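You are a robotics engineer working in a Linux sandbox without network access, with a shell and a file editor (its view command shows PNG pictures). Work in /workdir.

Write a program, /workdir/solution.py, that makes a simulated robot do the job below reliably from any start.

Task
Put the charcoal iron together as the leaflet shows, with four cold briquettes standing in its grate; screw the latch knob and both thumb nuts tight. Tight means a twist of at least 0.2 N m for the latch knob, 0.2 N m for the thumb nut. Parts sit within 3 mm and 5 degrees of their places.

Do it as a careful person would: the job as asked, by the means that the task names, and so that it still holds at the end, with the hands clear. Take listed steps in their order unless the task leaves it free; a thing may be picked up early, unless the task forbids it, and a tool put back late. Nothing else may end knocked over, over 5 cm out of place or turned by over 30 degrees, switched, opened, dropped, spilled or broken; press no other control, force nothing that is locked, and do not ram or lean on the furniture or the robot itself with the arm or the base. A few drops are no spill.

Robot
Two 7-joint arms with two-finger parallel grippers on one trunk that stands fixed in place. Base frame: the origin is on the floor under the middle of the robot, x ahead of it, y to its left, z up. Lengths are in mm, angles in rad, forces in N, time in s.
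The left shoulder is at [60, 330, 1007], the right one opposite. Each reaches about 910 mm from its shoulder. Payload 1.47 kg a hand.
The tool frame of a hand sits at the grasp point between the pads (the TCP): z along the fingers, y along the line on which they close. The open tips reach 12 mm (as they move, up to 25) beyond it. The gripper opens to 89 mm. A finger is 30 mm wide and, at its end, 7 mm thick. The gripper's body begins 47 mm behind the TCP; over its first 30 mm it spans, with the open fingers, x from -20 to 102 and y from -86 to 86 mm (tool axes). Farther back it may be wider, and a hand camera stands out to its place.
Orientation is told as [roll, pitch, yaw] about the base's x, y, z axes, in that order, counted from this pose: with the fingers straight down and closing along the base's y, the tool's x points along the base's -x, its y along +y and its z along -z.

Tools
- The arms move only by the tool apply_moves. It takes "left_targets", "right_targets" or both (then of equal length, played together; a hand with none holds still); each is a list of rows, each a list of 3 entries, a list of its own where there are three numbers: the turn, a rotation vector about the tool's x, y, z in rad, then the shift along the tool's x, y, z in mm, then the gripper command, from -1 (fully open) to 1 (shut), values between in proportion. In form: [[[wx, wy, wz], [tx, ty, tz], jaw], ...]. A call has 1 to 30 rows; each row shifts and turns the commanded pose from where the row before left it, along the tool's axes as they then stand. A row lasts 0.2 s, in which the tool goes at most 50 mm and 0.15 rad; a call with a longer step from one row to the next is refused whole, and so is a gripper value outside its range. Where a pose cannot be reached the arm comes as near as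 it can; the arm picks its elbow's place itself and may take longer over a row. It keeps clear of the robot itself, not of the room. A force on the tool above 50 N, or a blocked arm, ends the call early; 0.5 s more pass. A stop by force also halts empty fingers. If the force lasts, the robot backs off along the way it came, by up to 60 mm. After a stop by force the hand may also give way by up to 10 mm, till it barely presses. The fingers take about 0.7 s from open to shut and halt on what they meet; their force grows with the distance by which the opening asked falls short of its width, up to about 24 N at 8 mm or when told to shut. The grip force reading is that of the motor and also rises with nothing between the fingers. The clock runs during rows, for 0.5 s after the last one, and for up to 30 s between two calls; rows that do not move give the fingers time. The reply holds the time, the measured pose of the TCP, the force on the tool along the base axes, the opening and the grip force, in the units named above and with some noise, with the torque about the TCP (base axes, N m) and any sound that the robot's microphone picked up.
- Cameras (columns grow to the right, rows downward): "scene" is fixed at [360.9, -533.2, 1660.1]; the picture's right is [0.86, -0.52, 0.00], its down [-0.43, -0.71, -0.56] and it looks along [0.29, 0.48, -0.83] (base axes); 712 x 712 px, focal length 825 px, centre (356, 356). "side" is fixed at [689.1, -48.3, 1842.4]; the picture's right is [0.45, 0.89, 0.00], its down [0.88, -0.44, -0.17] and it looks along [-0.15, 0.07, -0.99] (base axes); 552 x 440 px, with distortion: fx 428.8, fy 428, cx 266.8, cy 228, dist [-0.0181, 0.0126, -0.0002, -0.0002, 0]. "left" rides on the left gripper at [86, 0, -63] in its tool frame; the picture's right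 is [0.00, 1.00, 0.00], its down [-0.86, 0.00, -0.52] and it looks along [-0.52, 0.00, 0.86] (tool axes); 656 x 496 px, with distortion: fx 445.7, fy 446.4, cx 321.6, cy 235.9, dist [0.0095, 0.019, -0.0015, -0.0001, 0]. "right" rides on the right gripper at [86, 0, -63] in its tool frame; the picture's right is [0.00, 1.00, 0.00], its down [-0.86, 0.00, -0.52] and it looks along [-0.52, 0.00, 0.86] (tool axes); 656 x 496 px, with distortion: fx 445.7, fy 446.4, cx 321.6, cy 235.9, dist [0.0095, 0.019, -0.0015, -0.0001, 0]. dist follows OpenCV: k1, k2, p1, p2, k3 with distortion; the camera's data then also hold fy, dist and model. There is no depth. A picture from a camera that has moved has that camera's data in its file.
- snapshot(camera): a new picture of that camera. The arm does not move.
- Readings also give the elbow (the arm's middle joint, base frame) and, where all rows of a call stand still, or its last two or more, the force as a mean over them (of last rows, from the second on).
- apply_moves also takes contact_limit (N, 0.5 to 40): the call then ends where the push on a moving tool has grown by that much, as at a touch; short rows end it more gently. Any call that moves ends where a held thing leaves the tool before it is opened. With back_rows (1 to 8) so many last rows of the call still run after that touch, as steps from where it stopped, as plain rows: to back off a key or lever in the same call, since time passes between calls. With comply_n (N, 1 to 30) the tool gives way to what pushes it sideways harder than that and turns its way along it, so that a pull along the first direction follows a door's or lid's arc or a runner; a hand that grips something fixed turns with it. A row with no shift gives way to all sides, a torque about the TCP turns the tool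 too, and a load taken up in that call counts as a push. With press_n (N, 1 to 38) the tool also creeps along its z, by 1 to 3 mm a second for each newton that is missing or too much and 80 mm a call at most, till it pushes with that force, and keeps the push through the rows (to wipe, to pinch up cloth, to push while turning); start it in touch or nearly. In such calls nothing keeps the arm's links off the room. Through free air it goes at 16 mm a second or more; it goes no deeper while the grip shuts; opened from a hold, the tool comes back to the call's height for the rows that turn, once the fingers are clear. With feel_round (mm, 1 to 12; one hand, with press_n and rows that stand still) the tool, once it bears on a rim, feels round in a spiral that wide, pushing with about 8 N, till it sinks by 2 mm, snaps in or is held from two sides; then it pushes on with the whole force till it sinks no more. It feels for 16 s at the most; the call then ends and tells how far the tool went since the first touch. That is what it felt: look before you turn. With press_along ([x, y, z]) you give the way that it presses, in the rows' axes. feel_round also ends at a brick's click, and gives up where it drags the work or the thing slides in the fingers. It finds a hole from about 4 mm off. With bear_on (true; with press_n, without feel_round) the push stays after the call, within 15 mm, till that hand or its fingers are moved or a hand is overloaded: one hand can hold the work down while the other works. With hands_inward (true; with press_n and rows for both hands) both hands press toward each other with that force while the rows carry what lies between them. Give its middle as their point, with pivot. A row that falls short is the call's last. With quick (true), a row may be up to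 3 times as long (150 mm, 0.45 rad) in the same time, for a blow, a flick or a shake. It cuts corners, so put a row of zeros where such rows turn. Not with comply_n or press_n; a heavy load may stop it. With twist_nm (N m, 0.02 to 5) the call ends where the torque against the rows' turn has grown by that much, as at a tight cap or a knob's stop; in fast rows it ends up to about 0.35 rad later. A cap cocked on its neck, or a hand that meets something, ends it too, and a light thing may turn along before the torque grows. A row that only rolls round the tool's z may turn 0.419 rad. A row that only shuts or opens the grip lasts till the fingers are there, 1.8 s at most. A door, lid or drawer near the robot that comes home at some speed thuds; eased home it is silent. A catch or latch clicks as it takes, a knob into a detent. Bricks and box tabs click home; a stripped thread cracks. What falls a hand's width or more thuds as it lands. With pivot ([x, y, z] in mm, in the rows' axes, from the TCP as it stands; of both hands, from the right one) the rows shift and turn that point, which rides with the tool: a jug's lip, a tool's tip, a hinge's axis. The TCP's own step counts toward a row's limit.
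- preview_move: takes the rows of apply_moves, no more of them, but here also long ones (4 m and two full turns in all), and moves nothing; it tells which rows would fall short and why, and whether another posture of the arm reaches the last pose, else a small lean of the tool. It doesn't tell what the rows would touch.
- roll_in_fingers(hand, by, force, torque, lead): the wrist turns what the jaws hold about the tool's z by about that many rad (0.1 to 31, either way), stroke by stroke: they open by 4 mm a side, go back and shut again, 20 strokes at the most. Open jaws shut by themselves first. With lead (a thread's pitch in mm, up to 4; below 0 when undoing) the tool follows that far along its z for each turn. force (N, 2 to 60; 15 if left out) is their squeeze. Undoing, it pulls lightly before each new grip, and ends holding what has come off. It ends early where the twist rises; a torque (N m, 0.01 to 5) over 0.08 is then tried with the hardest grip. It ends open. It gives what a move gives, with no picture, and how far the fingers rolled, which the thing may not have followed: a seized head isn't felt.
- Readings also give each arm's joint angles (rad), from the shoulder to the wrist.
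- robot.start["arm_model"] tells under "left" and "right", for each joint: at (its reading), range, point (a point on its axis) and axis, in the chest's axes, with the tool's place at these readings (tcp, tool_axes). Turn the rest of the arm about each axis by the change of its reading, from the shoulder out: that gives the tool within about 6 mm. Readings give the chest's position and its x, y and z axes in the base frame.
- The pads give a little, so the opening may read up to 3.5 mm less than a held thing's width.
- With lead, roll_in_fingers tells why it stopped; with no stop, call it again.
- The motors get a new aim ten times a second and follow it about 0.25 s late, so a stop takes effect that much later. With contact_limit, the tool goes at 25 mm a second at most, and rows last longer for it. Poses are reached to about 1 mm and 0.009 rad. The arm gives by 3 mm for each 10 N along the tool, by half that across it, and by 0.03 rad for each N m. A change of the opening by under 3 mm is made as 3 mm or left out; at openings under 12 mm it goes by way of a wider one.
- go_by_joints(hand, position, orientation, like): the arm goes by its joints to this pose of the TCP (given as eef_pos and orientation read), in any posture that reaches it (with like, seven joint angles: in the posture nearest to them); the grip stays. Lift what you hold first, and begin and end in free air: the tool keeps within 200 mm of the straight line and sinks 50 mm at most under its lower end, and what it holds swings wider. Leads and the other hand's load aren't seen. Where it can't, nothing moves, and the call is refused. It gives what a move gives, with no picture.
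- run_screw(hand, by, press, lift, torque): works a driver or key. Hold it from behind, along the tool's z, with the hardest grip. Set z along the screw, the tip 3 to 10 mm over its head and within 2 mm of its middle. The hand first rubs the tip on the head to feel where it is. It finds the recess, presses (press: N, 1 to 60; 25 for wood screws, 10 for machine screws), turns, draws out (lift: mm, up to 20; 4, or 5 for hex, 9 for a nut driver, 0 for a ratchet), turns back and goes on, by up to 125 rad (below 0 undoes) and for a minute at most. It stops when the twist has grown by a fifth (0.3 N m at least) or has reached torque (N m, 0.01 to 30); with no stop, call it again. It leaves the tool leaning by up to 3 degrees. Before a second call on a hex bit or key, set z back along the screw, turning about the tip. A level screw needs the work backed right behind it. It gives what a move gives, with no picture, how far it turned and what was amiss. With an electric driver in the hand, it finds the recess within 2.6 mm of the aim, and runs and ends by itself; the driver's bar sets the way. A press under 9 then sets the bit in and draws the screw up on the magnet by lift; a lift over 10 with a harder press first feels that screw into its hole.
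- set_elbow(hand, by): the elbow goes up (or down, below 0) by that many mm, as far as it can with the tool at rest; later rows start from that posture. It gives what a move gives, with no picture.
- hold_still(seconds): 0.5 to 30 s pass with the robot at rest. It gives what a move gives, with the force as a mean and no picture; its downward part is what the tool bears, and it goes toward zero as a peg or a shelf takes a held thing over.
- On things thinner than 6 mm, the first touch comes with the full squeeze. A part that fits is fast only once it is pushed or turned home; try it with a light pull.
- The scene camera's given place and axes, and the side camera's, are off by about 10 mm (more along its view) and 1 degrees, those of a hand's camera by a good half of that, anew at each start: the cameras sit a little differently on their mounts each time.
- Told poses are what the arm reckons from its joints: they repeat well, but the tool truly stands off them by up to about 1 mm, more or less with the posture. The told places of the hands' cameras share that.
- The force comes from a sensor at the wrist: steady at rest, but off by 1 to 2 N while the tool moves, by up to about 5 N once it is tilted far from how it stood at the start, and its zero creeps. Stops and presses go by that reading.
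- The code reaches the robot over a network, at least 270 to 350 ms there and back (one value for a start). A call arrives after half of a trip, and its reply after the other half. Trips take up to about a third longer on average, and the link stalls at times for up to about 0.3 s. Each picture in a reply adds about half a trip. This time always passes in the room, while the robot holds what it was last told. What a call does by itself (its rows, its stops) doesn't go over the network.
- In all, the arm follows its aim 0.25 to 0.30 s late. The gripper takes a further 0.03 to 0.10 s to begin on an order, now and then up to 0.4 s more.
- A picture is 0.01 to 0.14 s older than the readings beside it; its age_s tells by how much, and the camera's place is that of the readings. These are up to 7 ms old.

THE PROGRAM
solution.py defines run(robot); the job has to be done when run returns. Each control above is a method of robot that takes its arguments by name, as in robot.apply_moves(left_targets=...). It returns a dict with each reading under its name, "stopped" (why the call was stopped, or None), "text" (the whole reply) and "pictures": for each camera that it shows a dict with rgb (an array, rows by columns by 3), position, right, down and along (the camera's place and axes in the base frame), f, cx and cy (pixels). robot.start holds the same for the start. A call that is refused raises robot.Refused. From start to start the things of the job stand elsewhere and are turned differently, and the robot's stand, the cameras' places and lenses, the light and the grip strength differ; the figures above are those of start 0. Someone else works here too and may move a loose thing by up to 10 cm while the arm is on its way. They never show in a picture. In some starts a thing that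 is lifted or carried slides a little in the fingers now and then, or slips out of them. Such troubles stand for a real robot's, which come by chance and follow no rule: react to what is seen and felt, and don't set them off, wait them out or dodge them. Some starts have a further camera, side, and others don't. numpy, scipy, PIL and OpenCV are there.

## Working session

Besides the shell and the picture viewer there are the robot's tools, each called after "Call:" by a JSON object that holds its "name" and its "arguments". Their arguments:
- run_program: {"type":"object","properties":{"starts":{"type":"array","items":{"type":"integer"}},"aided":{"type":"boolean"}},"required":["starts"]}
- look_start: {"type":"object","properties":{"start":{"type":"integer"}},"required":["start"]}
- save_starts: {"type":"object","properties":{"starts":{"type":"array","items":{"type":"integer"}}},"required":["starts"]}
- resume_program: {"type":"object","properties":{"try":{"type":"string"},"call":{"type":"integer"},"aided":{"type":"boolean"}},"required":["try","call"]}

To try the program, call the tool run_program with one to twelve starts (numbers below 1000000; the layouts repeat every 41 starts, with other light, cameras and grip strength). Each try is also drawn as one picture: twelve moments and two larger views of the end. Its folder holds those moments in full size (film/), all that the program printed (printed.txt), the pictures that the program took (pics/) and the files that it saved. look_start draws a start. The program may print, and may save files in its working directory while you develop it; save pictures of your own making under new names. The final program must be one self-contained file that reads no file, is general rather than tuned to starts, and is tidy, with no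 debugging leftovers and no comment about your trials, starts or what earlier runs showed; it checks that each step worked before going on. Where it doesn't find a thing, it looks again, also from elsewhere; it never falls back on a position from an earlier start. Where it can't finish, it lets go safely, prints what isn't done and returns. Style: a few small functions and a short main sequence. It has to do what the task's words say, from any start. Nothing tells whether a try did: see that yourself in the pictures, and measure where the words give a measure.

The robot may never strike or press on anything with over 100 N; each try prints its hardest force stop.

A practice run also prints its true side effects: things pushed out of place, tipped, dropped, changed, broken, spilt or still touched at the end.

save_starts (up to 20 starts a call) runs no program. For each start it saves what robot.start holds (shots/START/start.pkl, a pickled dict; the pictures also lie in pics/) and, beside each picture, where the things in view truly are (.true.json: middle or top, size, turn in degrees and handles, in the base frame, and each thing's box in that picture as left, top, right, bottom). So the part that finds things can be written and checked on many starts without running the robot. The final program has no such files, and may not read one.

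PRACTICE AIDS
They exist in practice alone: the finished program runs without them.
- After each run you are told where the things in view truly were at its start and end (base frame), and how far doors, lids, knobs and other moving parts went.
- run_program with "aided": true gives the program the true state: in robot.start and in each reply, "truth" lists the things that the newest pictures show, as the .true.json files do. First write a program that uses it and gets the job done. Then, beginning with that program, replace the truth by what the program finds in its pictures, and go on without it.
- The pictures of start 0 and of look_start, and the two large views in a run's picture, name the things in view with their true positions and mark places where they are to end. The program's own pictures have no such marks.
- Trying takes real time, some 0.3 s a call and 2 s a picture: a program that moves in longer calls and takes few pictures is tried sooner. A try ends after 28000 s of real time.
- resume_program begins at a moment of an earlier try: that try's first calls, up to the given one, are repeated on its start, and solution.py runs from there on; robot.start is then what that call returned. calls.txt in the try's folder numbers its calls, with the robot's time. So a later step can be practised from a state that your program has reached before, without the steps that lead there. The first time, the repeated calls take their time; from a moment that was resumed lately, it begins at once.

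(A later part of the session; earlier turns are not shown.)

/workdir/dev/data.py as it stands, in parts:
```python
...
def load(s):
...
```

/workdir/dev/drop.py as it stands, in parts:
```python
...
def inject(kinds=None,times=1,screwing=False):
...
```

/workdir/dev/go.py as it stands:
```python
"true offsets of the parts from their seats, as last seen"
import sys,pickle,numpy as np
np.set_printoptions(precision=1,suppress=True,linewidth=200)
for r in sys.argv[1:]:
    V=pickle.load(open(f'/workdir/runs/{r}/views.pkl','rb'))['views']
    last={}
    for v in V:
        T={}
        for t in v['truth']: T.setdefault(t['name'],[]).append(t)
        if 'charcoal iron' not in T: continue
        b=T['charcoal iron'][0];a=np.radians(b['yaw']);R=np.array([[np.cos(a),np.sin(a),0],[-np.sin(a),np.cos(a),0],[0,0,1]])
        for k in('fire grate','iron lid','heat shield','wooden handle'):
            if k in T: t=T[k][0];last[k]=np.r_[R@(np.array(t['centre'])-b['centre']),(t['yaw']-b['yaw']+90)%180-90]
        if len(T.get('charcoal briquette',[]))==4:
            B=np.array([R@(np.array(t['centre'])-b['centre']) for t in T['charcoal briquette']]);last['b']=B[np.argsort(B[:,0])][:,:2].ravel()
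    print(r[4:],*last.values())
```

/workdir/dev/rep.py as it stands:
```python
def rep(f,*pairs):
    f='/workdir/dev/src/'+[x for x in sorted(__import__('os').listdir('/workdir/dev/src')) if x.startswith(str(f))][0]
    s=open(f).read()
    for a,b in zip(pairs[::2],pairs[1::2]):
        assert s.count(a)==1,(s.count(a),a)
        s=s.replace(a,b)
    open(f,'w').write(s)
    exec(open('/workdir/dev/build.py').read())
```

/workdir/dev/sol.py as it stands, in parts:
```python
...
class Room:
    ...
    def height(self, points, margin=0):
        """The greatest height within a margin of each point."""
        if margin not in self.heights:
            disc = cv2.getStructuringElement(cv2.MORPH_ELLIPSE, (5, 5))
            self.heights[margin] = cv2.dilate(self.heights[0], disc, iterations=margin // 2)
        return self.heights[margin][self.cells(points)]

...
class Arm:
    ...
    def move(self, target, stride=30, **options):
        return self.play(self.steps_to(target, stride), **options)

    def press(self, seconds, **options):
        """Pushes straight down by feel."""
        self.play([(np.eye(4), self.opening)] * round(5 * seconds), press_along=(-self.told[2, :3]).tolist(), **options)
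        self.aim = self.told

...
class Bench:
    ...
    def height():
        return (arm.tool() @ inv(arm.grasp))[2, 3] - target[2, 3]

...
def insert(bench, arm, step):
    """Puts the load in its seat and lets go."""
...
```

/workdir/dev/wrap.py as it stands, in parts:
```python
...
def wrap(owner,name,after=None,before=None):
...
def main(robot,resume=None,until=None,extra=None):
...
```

View /workdir/start0/pics/000_scene.png

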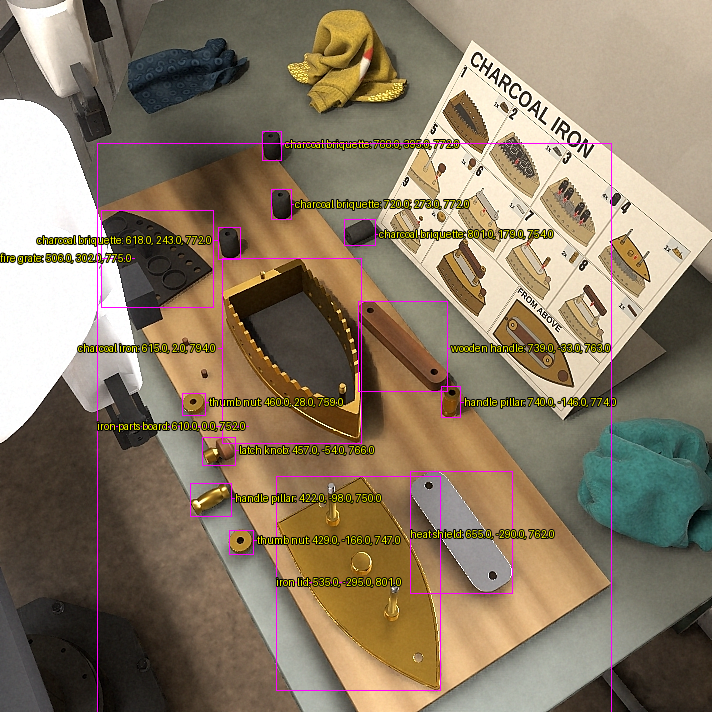

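```bash
cd /workdir/runs; for r in 031_start99 031_start89 031_start101 027_start16 027_start6; do echo == $r; awk '/STEP 0/{p=1} /STEP 1/{p=0} p' $r/log.txt | awk '/> insert/{p=1} p' | grep -v -e go_by -e '\. snap' -e '^.*> ' | sed -E "s/stopped in (row [0-9]+) \([a-z]+ hand\): /\1 /; s/ by as much as was asked.*//; s/\{'contact_limit': ([0-9.]+)\}/cl\1/; s/ +/ /g; s/\. apply/./" | cut -c1-170; done
```

```text
== 031_start99
[115 208s] < check_load slid[ 0.3 -0.2 0.2 -0. -0.5 -0. ] q0.61 est[414.7 20. 873. ] lean0.7 err[-0.3 0. 1. ] tilt1 dyaw0.0
[115 208s] = refit body q0.00 moved [0. 0. 0.] est[414.6 2.6 794.3] lean0.1 err[-0.4 0.6 0.3] tilt0 dyaw0.0
[116 211s] . l 5 cl8 p [414.4 21.8 873.3] w 11.9 F [-0.2 0. -4.8] Tz 0.01 G 28.2 
[117 213s] . l 6 cl4 p [415.2 21.7 856.4] w 11.9 F [-0.4 -0.2 -4.7] Tz 0.0 G 28.1 
[118 219s] . l 23 {'press_n': 6, 'comply_n': 2} p [415.3 21.9 812.2] w 11.9 F [ 0.9 -0.6 1.9] Tz -0.11 G 27.6 
[118 219s] < lower True off[0.3 0.5 0.3]
[119 221s] . l 2 p [414.3 22.8 812.4] w 18.7 F [-0.2 -0.1 0.2] Tz 0.01 G 0.0 
[120 223s] . l 5 p [414.6 22.7 860.4] w 18.7 F [-0.3 -0.5 0.6] Tz 0.01 G 0.1 
[121 225s] . l 2 p [414.7 22.6 860.2] w 88.6 F [-0.1 -0.5 0.2] Tz 0.01 G 0.1 
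[128 234s] = refit body q0.74 moved [ 0.2 -0.2 0.2] est[414.8 2.5 794.5] lean0.5 err[-0.2 0.5 0.5] tilt0 dyaw0.0
[128 234s] = refit grate q0.61 moved [-1.5 2. 0.4] est[413.4 21.8 788.5] lean0.1 err[ 0.4 -0.2 1.5] tilt0 dyaw-0.0
[128 234s] < sits True
== 031_start89
[111 200s] < check_load slid[ 0. 0. 0.2 0.1 -0.1 0.1] q0.54 est[465.2 20.7 873.4] lean0.2 err[ 0.2 -0.3 1.4] tilt0 dyaw0.2
[111 200s] = refit body q0.00 moved [0. 0. 0.] est[464.8 2.4 794.3] lean0.0 err[-0.2 0.4 0.3] tilt0 dyaw0.0
[112 203s] . l 5 cl8 p [465. 22.3 873. ] w 12.0 F [-0.4 0.2 -5.2] Tz 0.0 G 27.8 
[113 205s] . l 6 cl4 p [464.8 22. 857. ] w 12.0 F [-0.2 0.2 -5.2] Tz 0.0 G 27.8 
[114 211s] . l 24 {'press_n': 6, 'comply_n': 2} p [464.4 21.7 811.9] w 12.0 F [ 1.1 -2.1 1.7] Tz 0.0 G 28.1 
[114 211s] < lower True off[ 0.1 -0.5 0.3]
[115 213s] . l 2 p [463.8 22.7 811.8] w 18.9 F [ 0.1 0. -0.6] Tz -0.01 G 0.0 
[116 215s] . l 5 p [463.9 22.5 859.2] w 18.9 F [-0.7 0. -0.1] Tz -0.01 G 0.1 
[117 217s] . l 2 p [464.2 22.6 859.3] w 88.8 F [-0.1 0.3 -0.4] Tz -0.01 G 0.0 
[124 226s] = refit body q0.73 moved [-0. 0. 0.1] est[464.8 2.5 794.4] lean0.4 err[-0.2 0.5 0.4] tilt0 dyaw0.0
[124 226s] = refit grate q0.58 moved [-1.3 0.9 0.5] est[463.5 20.7 788.6] lean0.1 err[-0.5 -0.3 1.6] tilt0 dyaw0.0
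[124 226s] < sits True
== 031_start101
[115 216s] < check_load slid[ 0.2 0.1 0.1 0.1 -0.2 0.1] q0.62 est[565.6 19.7 873.3] lean0.2 err[-0.4 -0.3 1.3] tilt0 dyaw0.2
[115 216s] = refit body q0.00 moved [0. 0. 0.] est[565.2 2.2 794.3] lean0.0 err[0.2 0.2 0.3] tilt0 dyaw-0.0
[116 219s] . l 5 cl8 p [566. 21.5 872.3] w 12.1 F [-0.2 0.2 -5.2] Tz 0.01 G 27.9 
[117 221s] . l 6 cl4 p [566.2 21.8 856.6] w 12.1 F [-0.3 -0.1 -5.2] Tz 0.02 G 28.2 
[118 227s] . l 24 {'press_n': 6, 'comply_n': 2} p [565.8 22. 811.7] w 12.1 F [ 0.8 -0.3 3.1] Tz 0.13 G 27.8 
[118 227s] < lower True off[0.4 0.7 0.1]
[119 229s] . l 2 p [564.9 22.7 812. ] w 18.7 F [ 0. 0.3 -0.2] Tz 0.01 G 0.2 
[120 231s] . l 5 p [565.1 22. 858.8] w 18.7 F [-0.1 -0.1 -0.5] Tz 0.0 G 0.1 
[121 233s] . l 2 p [565.2 21.9 858.6] w 88.4 F [ 0. 0.3 -0.2] Tz 0.01 G 0.0 
[128 244s] = refit body q0.72 moved [ 0.1 0.2 -0.5] est[565.3 2.4 793.7] lean0.5 err[ 0.3 0.4 -0.3] tilt0 dyaw-0.0
[128 244s] = refit grate q0.59 moved [0. 1.2 0.1] est[565.4 20.9 787.6] lean0.2 err[ 0.4 -0.1 0.6] tilt0 dyaw0.2
[128 244s] < sits True
== 027_start16
[115 218s] < check_load slid[ 0.3 -0.2 0.1 -0.2 -0.2 -0.2] q0.58 est[464.9 -30.7 873.1] lean0.4 err[-0.1 0.3 1.1] tilt0 dyaw-0.4
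[115 218s] = refit body q0.00 moved [0. 0. 0.] est[464.6 -47.7 794.2] lean0.1 err[-0.4 0.3 0.2] tilt0 dyaw0.0
[116 221s] . l 5 cl8 p [464.6 -28.4 872.3] w 12.0 F [ 0. 0. -5.] Tz 0.01 G 25.3 
[117 223s] . l 6 cl4 p [464.5 -28. 855.9] w 12.0 F [ 0.1 -0.2 -4.6] Tz 0.01 G 24.7 
[118 229s] . l 24 {'press_n': 6, 'comply_n': 2} p [464.9 -27.8 811.3] w 12.0 F [ 2.2 -0.5 3. ] Tz 0.02 G 25.2 
[118 229s] < lower True off[0.4 0.2 0.4]
[119 231s] . l 2 p [464.4 -27.3 811.2] w 18.8 F [-0.1 0. 0.4] Tz 0.01 G 0.1 
[120 233s] . l 5 p [464.8 -27.6 858.6] w 18.8 F [ 0.1 -0.1 0.1] Tz 0.01 G 0.0 
[121 235s] . l 2 p [464.7 -27.5 858.9] w 88.5 F [0.3 0. 0.2] Tz 0.01 G 0.0 
[128 245s] = refit body q0.71 moved [ 0. -0. 0.1] est[464.7 -47.7 794.2] lean0.5 err[-0.3 0.3 0.2] tilt0 dyaw-0.0
[128 245s] = refit grate q0.56 moved [-1.4 0.8 0.4] est[463.3 -29.6 788.4] lean0.2 err[-0.7 0.4 1.4] tilt0 dyaw0.0
[128 245s] < sits True
== 027_start6
[114 206s] < check_load slid[ 0.3 0. 0.1 0.1 -0.3 0.2] q0.58 est[ 565.5 -129.5 873.6] lean0.2 err[-0.5 0.5 1.6] tilt0 dyaw0.4
[114 206s] = refit body q0.00 moved [0. 0. 0.] est[ 564.8 -147.3 794.4] lean0.1 err[-0.2 0.7 0.4] tilt0 dyaw-0.0
[115 208s] . r 5 cl8 p [ 565.2 -127.5 872.8] w 11.9 F [-0.1 0.1 -4.9] Tz 0.0 G 27.8 
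[116 211s] . r 6 cl4 p [ 565.9 -127.8 856.5] w 11.9 F [ 0.1 0.1 -5. ] Tz 0.0 G 27.6 
[117 216s] . r 24 {'press_n': 6, 'comply_n': 2} p [ 565.2 -128.1 811.7] w 11.9 F [ 1.9 -0.7 1.5] Tz 0.12 G 28.3 
[117 216s] < lower True off[ 0.1 -0.4 0.5]
[118 219s] . r 2 p [ 564. -128.2 811.6] w 18.9 F [ 0. -0.1 0. ] Tz -0.01 G 0.0 
[119 222s] . r 5 p [ 565.2 -128. 856.8] w 18.9 F [-0.3 0.2 0. ] Tz 0.0 G 0.0 
[120 224s] . r 2 p [ 565.2 -128. 857. ] w 88.9 F [0.1 0.2 0.1] Tz 0.0 G 0.0 
[127 233s] = refit body q0.62 moved [ 0. -0.1 -0.4] est[ 564.9 -147.5 794. ] lean0.7 err[-0.1 0.5 0. ] tilt0 dyaw-0.0
[127 233s] = refit grate q0.46 moved [-1.2 -0.4 0.2] est[ 563.8 -130.5 787.9] lean0.4 err[-0.2 0.5 0.9] tilt0 dyaw-0.1
[127 233s] < sits True
```

```bash
cd /workdir/dev; python3 - <<'E'
from rep import rep
rep(8,'''    if arm.move(at(z=entry - 10) @ target @ arm.grasp, stride=3, contact_limit=4) and entry < 8:
        return False
    if height() > max(entry - 5, 1.8):
        arm.press(0.8, press_n=6, feel_round=4)
''','''    unguided = entry < 8 or arm.load.kind == "grate"
    if arm.move(at(z=-5 if unguided else entry - 10) @ target @ arm.grasp, stride=3, contact_limit=4) and unguided:
        return False
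    for manner in ({"comply_n": 2}, {"feel_round": 4}):
        if height() > max(entry - 5, 1.8):
            arm.press(0.8, press_n=6, **manner)
''')
E
cat drop.py; cat dr.py; cat wrapper_solution.py
```

```text
"dev: lets parts fall on their way, to practise the recoveries"
import os,sys
sys.path.insert(0,'/workdir/dev')
import wrap,sol
from wrap import *
def inject(kinds=None,times=1,screwing=False):
    def extra(p):
        rng=np.random.default_rng(int(os.getcwd().split('start')[1])*100+int(os.path.basename(os.getcwd())[:3]));done={}
        kinds=None if int(os.getcwd().split('start')[1])%2==0 else ('grate','knob','shield','pillar','handle','nut')
        travel=Arm.travel;swing=Arm.swing;S=dict(on=False)
        def travel2(a,target,joints,room):
            S['on']=bool(a.load) and done.get(G.k,0)<times and (kinds is None or a.load.kind in kinds);S['f']=rng.uniform(0.1,1.0);S['end']=target[:3,3];S['far']=norm((target-a.told)[:2,3])
            try: travel(a,target,joints,room)
            finally: S['on']=False
        def swing2(a,joints,told=None,longest=2.0):
            if S['on']:
                way=np.linspace(a.joints,joints,30);P=a.chain(way)[0][:,:3,3];left=norm((P-S['end'])[:,:2],axis=1)
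                hit=np.flatnonzero(left<=max((1-S['f'])*S['far'],6))
                if len(hit):
                    S['on']=False;k=hit[0];done[G.k]=done.get(G.k,0)+1;k0=max(k-3,0)
                    if k0: swing(a,way[k0])
                    d=P[min(k+3,29)]-P[k0];d=a.told[:3,:3].T@d/4;d*=min(1,45/max(norm(d),1e-6));w=a.span
                    log('DROP',a.load.kind,'from',moved(a.tool()@inv(a.grasp),a.load.shape.middle),'step',norm(d).round())
                    a.play([(at(*d),0),(at(*d),w+8),(at(*d),w+8),(at(*d),0),(np.eye(4),0),(np.eye(4),0)])
            return swing(a,joints,told,longest)
        Arm.travel=travel2;Arm.swing=swing2
        if not screwing: sol.screw=lambda *a:None
        co=sol.carry_out;N={}
        def co3(b,step,n):
            try: return co(b,step,n)
            except Setback as e:
                key=id(step);N[key]=N.get(key,0)+('no way to bring' in str(e) or 'not found' in str(e))
                if N[key]>=2 or n>=6:
                    log('GIVE UP',step.kind,e);print('GIVE UP',step.kind)
                    if 'not found' in str(e):
                        for k,c in b.missing().items():
                            sol.PARTS[k]-=c
                    sol.STEPS[:]=[s for s in sol.STEPS if s is not step] if step.kind in('briquette','knob','nut') else []
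                raise
        sol.carry_out=co3
    return extra
"drops of runs: where they landed and what followed"
import sys,re,glob
for run in sys.argv[1:]:
    f=f'/workdir/runs/{run}/log.txt'
    try: L=open(f).read().split('\n')
    except Exception: continue
    print('##',run,len(L))
    on=False;seen=set()
    for l in L:
        l=re.sub(' +',' ',l)
        if 'DROP' in l: on=True;print(l[:90]);n=0;continue
        if '==== STEP' in l and 'try 0' in l: on=False
        if on and ('ELSEWHERE' in l or 'candidates' in l or 'GIVE UP' in l or '> pick' in l or ('SETBACK' in l and 'slipped' not in l and ('pick' in l or 'insert' in l or 'fetch' in l))):
            n+=1
            if n<=5 or 'GIVE' in l: print('    ',l[:170])
import sys
sys.path.insert(0, '/workdir/dev')
import wrap
def run(robot):
    wrap.main(robot)
```

```bash
cd /workdir; cat > solution.py <<'E'
import sys
sys.path.insert(0, '/workdir/dev')
import wrap, drop
def run(robot):
    wrap.main(robot, extra=drop.inject())
E
cp dev/sol.py dev/sol_032.py; python3 -c "
import sys;sys.path.insert(0,'/workdir/dev');import wrap,drop"
```

```text
(no output)
```

Call:
{"name": "run_program", "arguments": {"starts": [124,126,127,129,131,132,137,139], "aided": true}}

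```text
start 124: the program ran to its end; ended at 2633 s after 1420 calls; force stops 0; side effects: heat shield on the floor; picture: runs/032_start124/film.png
truly, at the start (base frame, mm): fire grate middle [611.0, 235.0, 775.0], turned 23.0 degrees; charcoal briquette middle [705.0, 77.0, 754.0], turned -89.0 degrees; charcoal briquette middle [360.0, 24.0, 772.0], turned 130.0 degrees; charcoal briquette middle [531.0, 100.0, 772.0], turned 29.0 degrees; charcoal briquette middle [356.0, 162.0, 772.0], turned 141.0 degrees; iron lid middle [402.0, -506.0, 801.0], turned -95.0 degrees; heat shield middle [555.0, -440.0, 762.0], turned -90.0 degrees; handle pillar middle [321.0, -163.0, 750.0], turned 91.0 degrees; handle pillar middle [652.0, 5.0, 774.0], turned 172.0 degrees; wooden handle middle [630.0, -440.0, 763.0], turned -90.0 degrees; latch knob middle [620.0, -232.0, 766.0], turned -21.0 degrees; thumb nut middle [320.0, -333.0, 747.0], turned -62.0 degrees; thumb nut middle [561.0, -320.0, 759.0], turned -28.0 degrees; charcoal iron middle [515.0, -149.0, 794.0], turned -90.0 degrees; iron parts board middle [510.0, -150.0, 752.0], turned -90.0 degrees; iron leaflet middle [831.0, -162.0, 873.0], turned -93.0 degrees
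truly, at the end (base frame, mm): fire grate middle [516.0, -129.0, 787.0], turned -90.0 degrees; charcoal briquette middle [517.0, -200.0, 792.0], turned 164.0 degrees; charcoal briquette middle [517.0, -162.0, 792.0], turned 15.0 degrees; charcoal briquette middle [517.0, -90.0, 792.0], turned 162.0 degrees; charcoal briquette middle [517.0, -55.0, 792.0], turned -138.0 degrees; iron lid middle [516.0, -149.0, 871.0], turned -90.0 degrees; heat shield middle [266.0, -113.0, 1.0], turned 48.0 degrees; handle pillar middle [323.0, -197.0, 750.0], turned -71.0 degrees; handle pillar middle [652.0, 5.0, 774.0], turned 172.0 degrees; wooden handle middle [630.0, -440.0, 763.0], turned -90.0 degrees; latch knob middle [515.0, -238.0, 851.0], turned -53.0 degrees; thumb nut middle [320.0, -333.0, 747.0], turned -62.0 degrees; thumb nut middle [561.0, -320.0, 759.0], turned -28.0 degrees
Setback: the grate slipped out.
Setback: the briquette slipped out.
Setback: the briquette slipped out.
Setback: the briquette slipped out.
Setback: the briquette slipped out.
Setback: the lid slipped out.
Setback: the knob slipped out.
Setback: the shield slipped out.
Setback: the shield slipped out.
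Setback: not found: shield.
GIVE UP shield
Setback: not found: shield.
The iron is put together.
calls 1420 robot 2633s real 3128s

start 126: the program ran to its end; ended at 2428 s after 1290 calls; force stops 0; side effects: handle pillar on the floor; picture: runs/032_start126/film.png
truly, at the start (base frame, mm): fire grate middle [499.0, 352.0, 775.0], turned 62.0 degrees; charcoal briquette middle [735.0, 372.0, 772.0], turned 7.0 degrees; charcoal briquette middle [669.0, 355.0, 772.0], turned 61.0 degrees; charcoal briquette middle [508.0, 20.0, 772.0], turned -154.0 degrees; charcoal briquette middle [758.0, 123.0, 772.0], turned 144.0 degrees; iron lid middle [535.0, -295.0, 801.0], turned -90.0 degrees; heat shield middle [655.0, -290.0, 762.0], turned -90.0 degrees; handle pillar middle [431.0, 55.0, 762.0], turned -113.0 degrees; handle pillar middle [728.0, -36.0, 774.0], turned -112.0 degrees; wooden handle middle [749.0, -186.0, 763.0], turned 80.0 degrees; latch knob middle [630.0, -166.0, 766.0], turned 20.0 degrees; thumb nut middle [723.0, 60.0, 759.0], turned -77.0 degrees; thumb nut middle [434.0, -216.0, 747.0], turned -166.0 degrees; charcoal iron middle [615.0, 2.0, 794.0], turned -90.0 degrees; iron parts board middle [610.0, 0.0, 752.0], turned -90.0 degrees
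truly, at the end (base frame, mm): fire grate middle [616.0, 20.0, 787.0], turned -89.0 degrees; charcoal briquette middle [616.0, 93.0, 792.0], turned -83.0 degrees; charcoal briquette middle [644.0, 89.0, 786.0], turned 4.0 degrees; charcoal briquette middle [616.0, 58.0, 792.0], turned -30.0 degrees; charcoal briquette middle [758.0, 123.0, 772.0], turned 144.0 degrees; iron lid middle [461.0, -85.0, 774.0], turned -80.0 degrees; heat shield middle [444.0, -58.0, 767.0], turned -76.0 degrees; handle pillar middle [728.0, -36.0, 774.0], turned -112.0 degrees; wooden handle middle [749.0, -186.0, 763.0], turned 80.0 degrees; latch knob middle [786.0, -35.0, 753.0], turned -172.0 degrees; thumb nut middle [723.0, 60.0, 759.0], turned -77.0 degrees; thumb nut middle [434.0, -216.0, 747.0], turned -166.0 degrees
Setback: the grate slipped out.
Setback: the briquette slipped out.
Setback: the briquette slipped out.
Setback: the briquette slipped out.
Setback: there is no way to bring the briquette to its seat.
GIVE UP briquette
Setback: there is no way to bring the briquette to its seat.
Setback: there is no way to bring the briquette to its seat.
GIVE UP briquette
Setback: there is no way to bring the briquette to its seat.
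Setback: the lid slipped out.
Setback: the knob slipped out.
Setback: the shield slipped out.
Setback: the shield does not go into its seat.
Setback: the shield slipped out.
Setback: not found: shield.
GIVE UP shield
Setback: not found: shield.
The iron is put together.
calls 1290 robot 2428s real 3046s

start 127: the program ran to its end; ended at 1065 s after 585 calls; force stops 0; side effects: none; picture: runs/032_start127/film.png
truly, at the start (base frame, mm): fire grate middle [539.0, 432.0, 775.0], turned -167.0 degrees; charcoal briquette middle [688.0, 471.0, 772.0], turned 39.0 degrees; charcoal briquette middle [622.0, 265.0, 772.0], turned 147.0 degrees; charcoal briquette middle [428.0, 65.0, 760.0], turned -3.0 degrees; charcoal briquette middle [718.0, 387.0, 772.0], turned 72.0 degrees; iron lid middle [535.0, -245.0, 801.0], turned -90.0 degrees; heat shield middle [655.0, -240.0, 762.0], turned -90.0 degrees; handle pillar middle [413.0, 199.0, 750.0], turned -100.0 degrees; handle pillar middle [518.0, 302.0, 774.0], turned -40.0 degrees; wooden handle middle [730.0, -240.0, 763.0], turned -90.0 degrees; latch knob middle [460.0, 166.0, 766.0], turned 95.0 degrees; thumb nut middle [780.0, 41.0, 750.0], turned -103.0 degrees; thumb nut middle [711.0, -107.0, 759.0], turned -8.0 degrees; charcoal iron middle [615.0, 52.0, 794.0], turned -90.0 degrees; iron parts board middle [610.0, 50.0, 752.0], turned -90.0 degrees
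truly, at the end (base frame, mm): fire grate middle [616.0, 69.0, 787.0], turned -90.0 degrees; charcoal briquette middle [616.0, 144.0, 792.0], turned -128.0 degrees; charcoal briquette middle [615.0, 36.0, 792.0], turned -2.0 degrees; charcoal briquette middle [616.0, 0.0, 792.0], turned -122.0 degrees; charcoal briquette middle [616.0, 108.0, 792.0], turned 43.0 degrees; iron lid middle [614.0, 52.0, 871.0], turned -90.0 degrees; heat shield middle [729.0, 18.0, 753.0], turned -120.0 degrees; handle pillar middle [413.0, 199.0, 750.0], turned -100.0 degrees; handle pillar middle [518.0, 302.0, 774.0], turned -40.0 degrees; wooden handle middle [730.0, -240.0, 763.0], turned -90.0 degrees; latch knob middle [615.0, -38.0, 851.0], turned -127.0 degrees; thumb nut middle [787.0, 41.0, 750.0], turned -125.0 degrees; thumb nut middle [711.0, -107.0, 759.0], turned -8.0 degrees
Setback: the grate slipped out.
Setback: the knob slipped out.
Setback: the knob slipped out.
Setback: the shield slipped out.
Setback: there is no way to bring the shield to its seat.
GIVE UP shield
Setback: there is no way to bring the shield to its seat.
The iron is put together.
calls 585 robot 1065s real 1371s

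start 129: the program ran to its end; ended at 840 s after 447 calls; force stops 0; side effects: none; picture: runs/032_start129/film.png
truly, at the start (base frame, mm): fire grate middle [424.0, 161.0, 775.0], turned -83.0 degrees; charcoal briquette middle [594.0, 81.0, 772.0], turned 103.0 degrees; charcoal briquette middle [759.0, 166.0, 754.0], turned -88.0 degrees; charcoal briquette middle [683.0, 53.0, 772.0], turned 85.0 degrees; charcoal briquette middle [671.0, 313.0, 760.0], turned -62.0 degrees; iron lid middle [485.0, -445.0, 801.0], turned -90.0 degrees; heat shield middle [605.0, -440.0, 762.0], turned -90.0 degrees; handle pillar middle [580.0, 169.0, 774.0], turned 72.0 degrees; handle pillar middle [709.0, -171.0, 774.0], turned -57.0 degrees; wooden handle middle [680.0, -440.0, 763.0], turned -90.0 degrees; latch knob middle [676.0, -274.0, 766.0], turned 104.0 degrees; thumb nut middle [390.0, 29.0, 750.0], turned -35.0 degrees; thumb nut middle [696.0, -77.0, 759.0], turned 129.0 degrees; charcoal iron middle [565.0, -149.0, 794.0], turned -90.0 degrees; iron parts board middle [560.0, -150.0, 752.0], turned -90.0 degrees
truly, at the end (base frame, mm): fire grate middle [565.0, -132.0, 787.0], turned -90.0 degrees; charcoal briquette middle [564.0, -58.0, 792.0], turned 91.0 degrees; charcoal briquette middle [564.0, -201.0, 792.0], turned -44.0 degrees; charcoal briquette middle [565.0, -93.0, 792.0], turned -46.0 degrees; charcoal briquette middle [564.0, -164.0, 792.0], turned -137.0 degrees; iron lid middle [564.0, -149.0, 871.0], turned -90.0 degrees; heat shield middle [470.0, -157.0, 753.0], turned 88.0 degrees; handle pillar middle [580.0, 169.0, 774.0], turned 72.0 degrees; handle pillar middle [709.0, -171.0, 774.0], turned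 -57.0 degrees; wooden handle middle [680.0, -440.0, 763.0], turned -90.0 degrees; latch knob middle [565.0, -238.0, 851.0], turned 38.0 degrees; thumb nut middle [390.0, 29.0, 750.0], turned -35.0 degrees; thumb nut middle [696.0, -77.0, 759.0], turned 129.0 degrees
Setback: the grate slipped out.
Setback: the knob slipped out.
Setback: the shield slipped out.
Setback: there is no way to bring the shield to its seat.
GIVE UP shield
Setback: there is no way to bring the shield to its seat.
The iron is put together.
calls 447 robot 839s real 1140s

start 131: the program ran to its end; ended at 2018 s after 1084 calls; force stops 1, the hardest at 55 N; side effects: heat shield was dropped, not set down; handle pillar was dropped, not set down; handle nut was dropped, not set down; handle nut was dropped, not set down; iron handle was dropped, not set down; picture: runs/032_start131/film.png
truly, at the start (base frame, mm): fire grate middle [546.0, 406.0, 775.0], turned 104.0 degrees; charcoal briquette middle [652.0, 201.0, 772.0], turned 34.0 degrees; charcoal briquette middle [742.0, 161.0, 772.0], turned -100.0 degrees; charcoal briquette middle [463.0, 30.0, 772.0], turned -38.0 degrees; charcoal briquette middle [506.0, 269.0, 772.0], turned 125.0 degrees; iron lid middle [535.0, -295.0, 801.0], turned -90.0 degrees; heat shield middle [655.0, -290.0, 762.0], turned -90.0 degrees; handle pillar middle [516.0, 187.0, 774.0], turned 34.0 degrees; handle pillar middle [747.0, 248.0, 774.0], turned -97.0 degrees; wooden handle middle [730.0, -290.0, 763.0], turned -90.0 degrees; latch knob middle [415.0, -221.0, 754.0], turned 45.0 degrees; thumb nut middle [561.0, 198.0, 759.0], turned -109.0 degrees; thumb nut middle [765.0, 88.0, 759.0], turned -23.0 degrees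; charcoal iron middle [615.0, 2.0, 794.0], turned -90.0 degrees; iron parts board middle [610.0, 0.0, 752.0], turned -90.0 degrees
truly, at the end (base frame, mm): fire grate middle [621.0, 31.0, 787.0], turned -80.0 degrees; charcoal briquette middle [628.0, -1.0, 792.0], turned 148.0 degrees; charcoal briquette middle [633.0, -37.0, 792.0], turned -166.0 degrees; charcoal briquette middle [616.0, 69.0, 792.0], turned -148.0 degrees; charcoal briquette middle [609.0, 105.0, 792.0], turned 120.0 degrees; iron lid middle [623.0, 13.0, 871.0], turned -80.0 degrees; heat shield middle [617.0, 42.0, 839.0], turned -80.0 degrees; handle pillar middle [628.0, -21.0, 863.0], turned -124.0 degrees; handle pillar middle [606.0, 107.0, 863.0], turned -28.0 degrees; wooden handle middle [618.0, 42.0, 897.0], turned 100.0 degrees; latch knob middle [639.0, -74.0, 851.0], turned -3.0 degrees; thumb nut middle [607.0, 107.0, 922.0], turned -43.0 degrees; thumb nut middle [475.0, -7.0, 766.0], turned -120.0 degrees
Setback: the grate slipped out.
Setback: the briquette is not where it was.
Setback: the knob slipped out.
Setback: the right arm was refused a move: it found no way there; nothing moved.
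Setback: the shield slipped out.
Setback: the pillar slipped out.
Setback: the pillar slipped out.
Setback: the handle slipped out.
Setback: the nut slipped out.
Setback: the nut slipped out.
Setback: the left arm did not arrive: stopped (left hand): the force on the tool passed its limit at 55 N (the readings are from after the stop); the commanded pose is now the measured one.
Setback: the iron is not to be seen.
Setback: the iron is not to be seen.
Setback: the iron is not to be seen.
Setback: the iron is not to be seen.
GIVE UP nut
Setback: the iron is not to be seen.
The iron is put together.
calls 1084 robot 2018s real 2623s

start 132: the program ran to its end; ended at 2810 s after 1404 calls; force stops 0; side effects: none; picture: runs/032_start132/film.png
truly, at the start (base frame, mm): fire grate middle [322.0, 339.0, 775.0], turned 116.0 degrees; charcoal briquette middle [590.0, 305.0, 772.0], turned 94.0 degrees; charcoal briquette middle [464.0, 349.0, 772.0], turned 22.0 degrees; charcoal briquette middle [603.0, 79.0, 772.0], turned 57.0 degrees; charcoal briquette middle [268.0, 103.0, 754.0], turned 92.0 degrees; iron lid middle [323.0, -285.0, 801.0], turned -114.0 degrees; heat shield middle [505.0, -240.0, 762.0], turned -90.0 degrees; handle pillar middle [499.0, 392.0, 774.0], turned -80.0 degrees; handle pillar middle [355.0, 200.0, 774.0], turned -93.0 degrees; wooden handle middle [571.0, -263.0, 763.0], turned 88.0 degrees; latch knob middle [569.0, -60.0, 766.0], turned -168.0 degrees; thumb nut middle [588.0, -113.0, 759.0], turned 39.0 degrees; thumb nut middle [472.0, 212.0, 759.0], turned 64.0 degrees; charcoal iron middle [465.0, 52.0, 794.0], turned -90.0 degrees; iron parts board middle [460.0, 50.0, 752.0], turned -90.0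 degrees
truly, at the end (base frame, mm): fire grate middle [433.0, 244.0, 785.0], turned -12.0 degrees; charcoal briquette middle [590.0, 305.0, 772.0], turned 94.0 degrees; charcoal briquette middle [464.0, 349.0, 772.0], turned 22.0 degrees; charcoal briquette middle [603.0, 79.0, 772.0], turned 57.0 degrees; charcoal briquette middle [268.0, 103.0, 754.0], turned 92.0 degrees; iron lid middle [323.0, -285.0, 801.0], turned -114.0 degrees; heat shield middle [505.0, -240.0, 762.0], turned -90.0 degrees; handle pillar middle [499.0, 392.0, 774.0], turned -80.0 degrees; handle pillar middle [354.0, 196.0, 774.0], turned -95.0 degrees; wooden handle middle [571.0, -263.0, 763.0], turned 88.0 degrees; latch knob middle [567.0, -57.0, 766.0], turned 112.0 degrees; thumb nut middle [588.0, -113.0, 759.0], turned 39.0 degrees; thumb nut middle [470.0, 218.0, 760.0], turned 65.0 degrees
Setback: the grate is not where it was.
Setback: the grate slipped out.
Setback: there is no way to bring the grate to its seat.
GIVE UP grate
Setback: not found: briquette.
The iron is put together.
calls 1404 robot 2810s real 3629s

start 137: the program ran to its end; ended at 1311 s after 687 calls; force stops 0; side effects: none; picture: runs/032_start137/film.png
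truly, at the start (base frame, mm): fire grate middle [473.0, 162.0, 775.0], turned -171.0 degrees; charcoal briquette middle [714.0, 62.0, 772.0], turned -132.0 degrees; charcoal briquette middle [662.0, 296.0, 760.0], turned 94.0 degrees; charcoal briquette middle [370.0, -28.0, 754.0], turned -88.0 degrees; charcoal briquette middle [567.0, 313.0, 760.0], turned 54.0 degrees; iron lid middle [453.0, -503.0, 801.0], turned -113.0 degrees; heat shield middle [605.0, -440.0, 762.0], turned -90.0 degrees; handle pillar middle [522.0, 23.0, 774.0], turned -93.0 degrees; handle pillar middle [387.0, 46.0, 762.0], turned -75.0 degrees; wooden handle middle [688.0, -328.0, 763.0], turned 72.0 degrees; latch knob middle [667.0, -97.0, 766.0], turned 5.0 degrees; thumb nut middle [743.0, -160.0, 747.0], turned 102.0 degrees; thumb nut middle [402.0, -251.0, 759.0], turned -109.0 degrees; charcoal iron middle [565.0, -148.0, 794.0], turned -90.0 degrees; iron parts board middle [560.0, -150.0, 752.0], turned -90.0 degrees
truly, at the end (base frame, mm): fire grate middle [565.0, -130.0, 787.0], turned -90.0 degrees; charcoal briquette middle [566.0, -164.0, 792.0], turned 176.0 degrees; charcoal briquette middle [566.0, -92.0, 792.0], turned 129.0 degrees; charcoal briquette middle [565.0, -199.0, 792.0], turned 0.0 degrees; charcoal briquette middle [566.0, -55.0, 792.0], turned 145.0 degrees; iron lid middle [564.0, -149.0, 871.0], turned -90.0 degrees; heat shield middle [497.0, -396.0, 753.0], turned -171.0 degrees; handle pillar middle [522.0, 23.0, 774.0], turned -93.0 degrees; handle pillar middle [387.0, 46.0, 762.0], turned -75.0 degrees; wooden handle middle [688.0, -328.0, 763.0], turned 72.0 degrees; latch knob middle [565.0, -238.0, 851.0], turned -102.0 degrees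; thumb nut middle [743.0, -160.0, 747.0], turned 102.0 degrees; thumb nut middle [402.0, -251.0, 759.0], turned -109.0 degrees
Setback: the grate slipped out.
Setback: the knob slipped out.
Setback: the shield slipped out.
Setback: the shield is not rightly between the fingers.
Setback: the shield has moved.
Setback: the shield is not where it was.
Setback: the shield slipped out.
Setback: the shield is not rightly between the fingers.
GIVE UP shield
Setback: the shield is not where it was.
The iron is put together.
calls 687 robot 1311s real 1661s

start 139: the program ran to its end; ended at 959 s after 518 calls; force stops 0; side effects: none; picture: runs/032_start139/film.png
truly, at the start (base frame, mm): fire grate middle [423.0, 219.0, 775.0], turned 84.0 degrees; charcoal briquette middle [481.0, 361.0, 772.0], turned 47.0 degrees; charcoal briquette middle [281.0, 134.0, 760.0], turned -43.0 degrees; charcoal briquette middle [652.0, 268.0, 754.0], turned 90.0 degrees; charcoal briquette middle [585.0, -58.0, 772.0], turned -119.0 degrees; iron lid middle [385.0, -345.0, 801.0], turned -90.0 degrees; heat shield middle [505.0, -340.0, 762.0], turned -90.0 degrees; handle pillar middle [285.0, -108.0, 762.0], turned -76.0 degrees; handle pillar middle [268.0, 183.0, 762.0], turned -103.0 degrees; wooden handle middle [580.0, -340.0, 763.0], turned -90.0 degrees; latch knob middle [320.0, -17.0, 766.0], turned 179.0 degrees; thumb nut middle [280.0, -217.0, 747.0], turned -38.0 degrees; thumb nut middle [593.0, -154.0, 759.0], turned 45.0 degrees; charcoal iron middle [465.0, -48.0, 794.0], turned -90.0 degrees; iron parts board middle [460.0, -50.0, 752.0], turned -90.0 degrees; teal t-shirt middle [739.0, -408.0, 769.0], its own corners (two of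 the hem, then the upper outer ends) [[794.0, -392.0, 741.0], [781.0, -455.0, 741.0], [747.0, -508.0, 742.0], [694.0, -392.0, 741.0]], the middle of its top edge [744.0, -462.0, 767.0], 21% lying open
truly, at the end (base frame, mm): fire grate middle [466.0, -31.0, 787.0], turned -90.0 degrees; charcoal briquette middle [467.0, 44.0, 792.0], turned 88.0 degrees; charcoal briquette middle [467.0, -101.0, 792.0], turned 165.0 degrees; charcoal briquette middle [466.0, 9.0, 792.0], turned 5.0 degrees; iron lid middle [464.0, -49.0, 871.0], turned -90.0 degrees; heat shield middle [695.0, -13.0, 761.0], turned 91.0 degrees; handle pillar middle [285.0, -108.0, 762.0], turned -76.0 degrees; handle pillar middle [268.0, 183.0, 762.0], turned -103.0 degrees; wooden handle middle [580.0, -340.0, 763.0], turned -90.0 degrees; latch knob middle [465.0, -138.0, 851.0], turned -163.0 degrees; thumb nut middle [280.0, -217.0, 747.0], turned -38.0 degrees; thumb nut middle [593.0, -154.0, 759.0], turned 45.0 degrees
Setback: the grate slipped out.
Setback: the briquette is not where it was.
Setback: the briquette slipped out.
Setback: the knob slipped out.
Setback: the shield slipped out.
Setback: there is no way to bring the shield to its seat.
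GIVE UP shield
Setback: there is no way to bring the shield to its seat.
The iron is put together.
calls 518 robot 959s real 1244s
```

```bash
cd /workdir/dev; python3 dr.py 032_start124 032_start126 032_start127 032_start129 032_start137 032_start139 | grep -A9 -e '##' -e 'DROP shield' | grep -v -e '^--' | awk '/##/{print;p=0} /DROP/{p=($0~/shield/)} p' | cut -c1-150
```

```text
## 032_start124 1439
[705 1334s] DROP shield from [ 440.8 -153.7 968.8] step 8.0
     [711 1344s] ? ELSEWHERE pillar [323.0, -197.0, 750.0] 90 -71.0 34
     [718 1355s] = candidates shield [(0.31, '[ 326.4 -265.8 745.4]', 14)]
     [729 1381s] = candidates shield [(0.29, '[ 317.5 -128.7 766.3]', 9)]
     [813 1519s] = candidates shield [(0.42, '[ 772.6 -277.5 825.6]', 61)]
     [827 1559s] = candidates shield [(0.29, '[ 317.5 -128.7 766.3]', 9)]
     [1419 2621s] GIVE UP shield not found: shield
## 032_start126 1296
[634 1201s] DROP shield from [599.9 22.8 971.6] step 5.0
     [640 1210s] ? ELSEWHERE pillar [-1083.0, 772.0, 10.0] 90 157.0 1836
     [649 1228s] = candidates shield [(0.61, '[427.7 23.5 748.1]', 15)]
     [656 1248s] > pick shield right cost33.1 w50 at[427.7 23.5 748.1] lean15 grasp[-56. 0. 23.6] tilt-0
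     [695 1350s] ! SETBACK insert the shield does not go into its seat
     [701 1359s] ? ELSEWHERE briquette [644.0, 89.0, 786.0] 90 4.0 13
     [1289 2414s] GIVE UP shield not found: shield
## 032_start127 675
[557 1015s] DROP shield from [626.5 -11.9 984.3] step 17.0
     [563 1025s] ? ELSEWHERE nut [787.0, 41.0, 750.0] 24 -125.0 7
     [570 1036s] = candidates shield [(0.72, '[729.4 18.1 753.4]', 0)]
     [584 1060s] GIVE UP shield there is no way to bring the shield to its seat
## 032_start129 555
[417 788s] DROP shield from [ 461.7 -160.6 974.2] step 8.0
     [431 810s] = candidates shield [(0.87, '[ 469.6 -156.7 753.4]', 0)]
     [446 835s] GIVE UP shield there is no way to bring the shield to its seat
## 032_start137 807
[440 890s] DROP shield from [ 574. -335.9 903. ] step 18.0
     [456 918s] = candidates shield [(0.77, '[ 561.6 -306.6 759.6]', 14)]
     [463 930s] > pick shield right cost51.9 w49 at[ 561.6 -306.6 759.6] lean14 grasp[14. -3.9 16.9] tilt0
     [473 952s] ! SETBACK pick the shield is not rightly between the fingers
     [481 968s] ? ELSEWHERE shield [576.0, -322.0, 753.0] 0 -140.0 22
     [485 974s] > pick shield right cost55.5 w49 at[ 560.9 -307.2 759.5] lean13 grasp[13.9 -3.7 17.1] tilt0
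     [685 1304s] GIVE UP shield the shield is not where it was
## 032_start139 637
[490 907s] DROP shield from [ 506.6 -116. 988.6] step 19.0
     [503 928s] = candidates shield [(0.77, '[693.1 -12.2 763.6]', 58)]
     [517 955s] GIVE UP shield there is no way to bring the shield to its seat
```

```bash
cd /workdir/dev; cat f10.py; cat f6.py; sed -n 110,170p src/2_models.py
```

```text
"all drops: find, then plan"
from data import *
import time
for run,n,kind,p in drops(*sorted(os.path.basename(x) for x in glob.glob('/workdir/runs/'+os.environ.get('R','029')+'_*'))):
    if f"{run.split('start')[1]}:{n}" not in sys.argv[1:]: continue
    V=drop_views(run,n);th=V[0].things;D=pickle.load(open(f'/workdir/runs/{run}/views.pkl','rb'));r=R();r.start=D['start'];b=Bench(r);b.things=th;b.table=th[0].pose[2,3]-12
    k=[int(m[2]) for m in re.finditer(r'\[(\d+) .*==== STEP (\d+)',open(f'/workdir/runs/{run}/log.txt').read()) if int(m[1])<n][-1];step=STEPS[k]
    t0=time.time();q,y=candidates(kind,1,V,th,b.room(),(),True)[0];part=Thing(kind,y);b.things.append(part);room=b.room(part);t1=time.time()
    seats=alike(kind,seat_of(b,step,step.thread));o=[]
    for f in (lambda:best_hop(b.arms,kind,part.pose,seats,room),lambda:detour(b.arms,part,seats,th[0].pose,room),lambda:escape(b.arms,part,th[0].pose,room)):
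        t=time.time();h=f();o.append(f"{h.cost:.0f}"+(f" w{h.width} roll{np.degrees(np.arcsin((h.source@h.grasp)[2,1])):.0f} lean{180-lean(h.source@h.grasp):.0f}" if h.arm else '')+f" ({time.time()-t:.0f}s) |")
    print(run,n,kind,f"q{q:.2f} {part.middle().round()} lean{lean(y):.0f} {t1-t0:.0f}s |",*o,flush=True)
from data import *
rows=[]
for c in sys.argv[1:]:
    run,n=c.split(':');run=os.environ.get('R','030')+'_start'+run if len(run)<5 else run;V=drop_views(run,int(n));th=V[0].things;kind=os.environ.get('K') or [k for r,m,k,p in drops(run) if m==int(n)][0]
    F={tuple(t['centre']):t for t in fallen(V,kind)};body=[t for t in th if t.kind=='body'][0]
    print(c,kind,[(t['centre'],t['tilt'],t['yaw'],moved(inv(body.pose),np.array(t['centre']))) for t in F.values()])
    T=min(F.values(),key=lambda t:norm(t['centre']-body.middle()))
    rows.append(np.hstack([zoom(v,T['centre'],max(110,SHAPES[kind].radius*2.8),330) for v in V]))
cv2.imwrite('/workdir/view/a.png',np.vstack(rows)[...,::-1])
class Thing:
    """A part, or another thing on the table, and where it is taken to be."""

    def __init__(self, kind, place):
        self.kind, self.shape, self.pose = kind, SHAPES[kind], place
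        self.loose, self.step, self.done = kind not in ("board", "leaflet", "body"), None, False
        self._drawn = None, None

    def middle(self):
        return moved(self.pose, self.shape.middle)

    def tops(self):
        """The cells of a room that the thing covers, and its height in each."""
        if self._drawn[0] is not self.pose:
            cells = Room.cells(moved(self.pose, self.shape.corners))
            window = tuple(slice(axis.min(), axis.max() + 2) for axis in cells)
            x, y = np.mgrid[window]
            ground = moved(inv(self.pose), np.c_[x.ravel(), y.ravel(), 0 * x.ravel()] + Room.CORNER)
            eye = moved(inv(self.pose), self.middle() * (1, 1, 0) + (0, 0, 1e6))
            depths = [self.shape.entries(eye, part, 0).min(1) for part in np.array_split(ground, 20)]
            self._drawn = self.pose, (window, 1e6 * (1 - np.concatenate(depths).reshape(x.shape)))
        return self._drawn[1]


class Room:
    """How high the table and the things on it stand, millimetre by millimetre."""
    CORNER, SIZE = np.array([0, -900, 0]), (1300, 1800)

    def __init__(self, table, things):
        self.table = table
        self.heights = {0: np.full(self.SIZE, table, np.float32)}
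        for thing in things:
            window, tops = thing.tops()
            self.heights[0][window] = np.maximum(self.heights[0][window], tops[:self.SIZE[0] - window[0].start])

    @classmethod
    def cells(cls, points):
        return tuple(np.clip((points[..., k] - (cls.CORNER[k] - 0.5)).astype(np.int32), 0, cls.SIZE[k] - 2) for k in (0, 1))

    def height(self, points, margin=0):
        """The greatest height within a margin of each point."""
        if margin not in self.heights:
            disc = cv2.getStructuringElement(cv2.MORPH_ELLIPSE, (5, 5))
            self.heights[margin] = cv2.dilate(self.heights[0], disc, iterations=margin // 2)
        return self.heights[margin][self.cells(points)]

    def gaps(self, poses, points, margin):
        """For each pose, how far its points could sink before one comes within the margin of something."""
        gaps = []
        for some in np.array_split(np.asarray(poses, np.float32).reshape(-1, 4, 4), np.size(poses) // 3200 + 1):
            placed = points.astype(np.float32) @ some[:, :3, :3].transpose(0, 2, 1) + some[:, None, :3, 3]
            gaps.append((placed[..., 2] - self.height(placed, margin)).min(1))
        return np.concatenate(gaps)
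```

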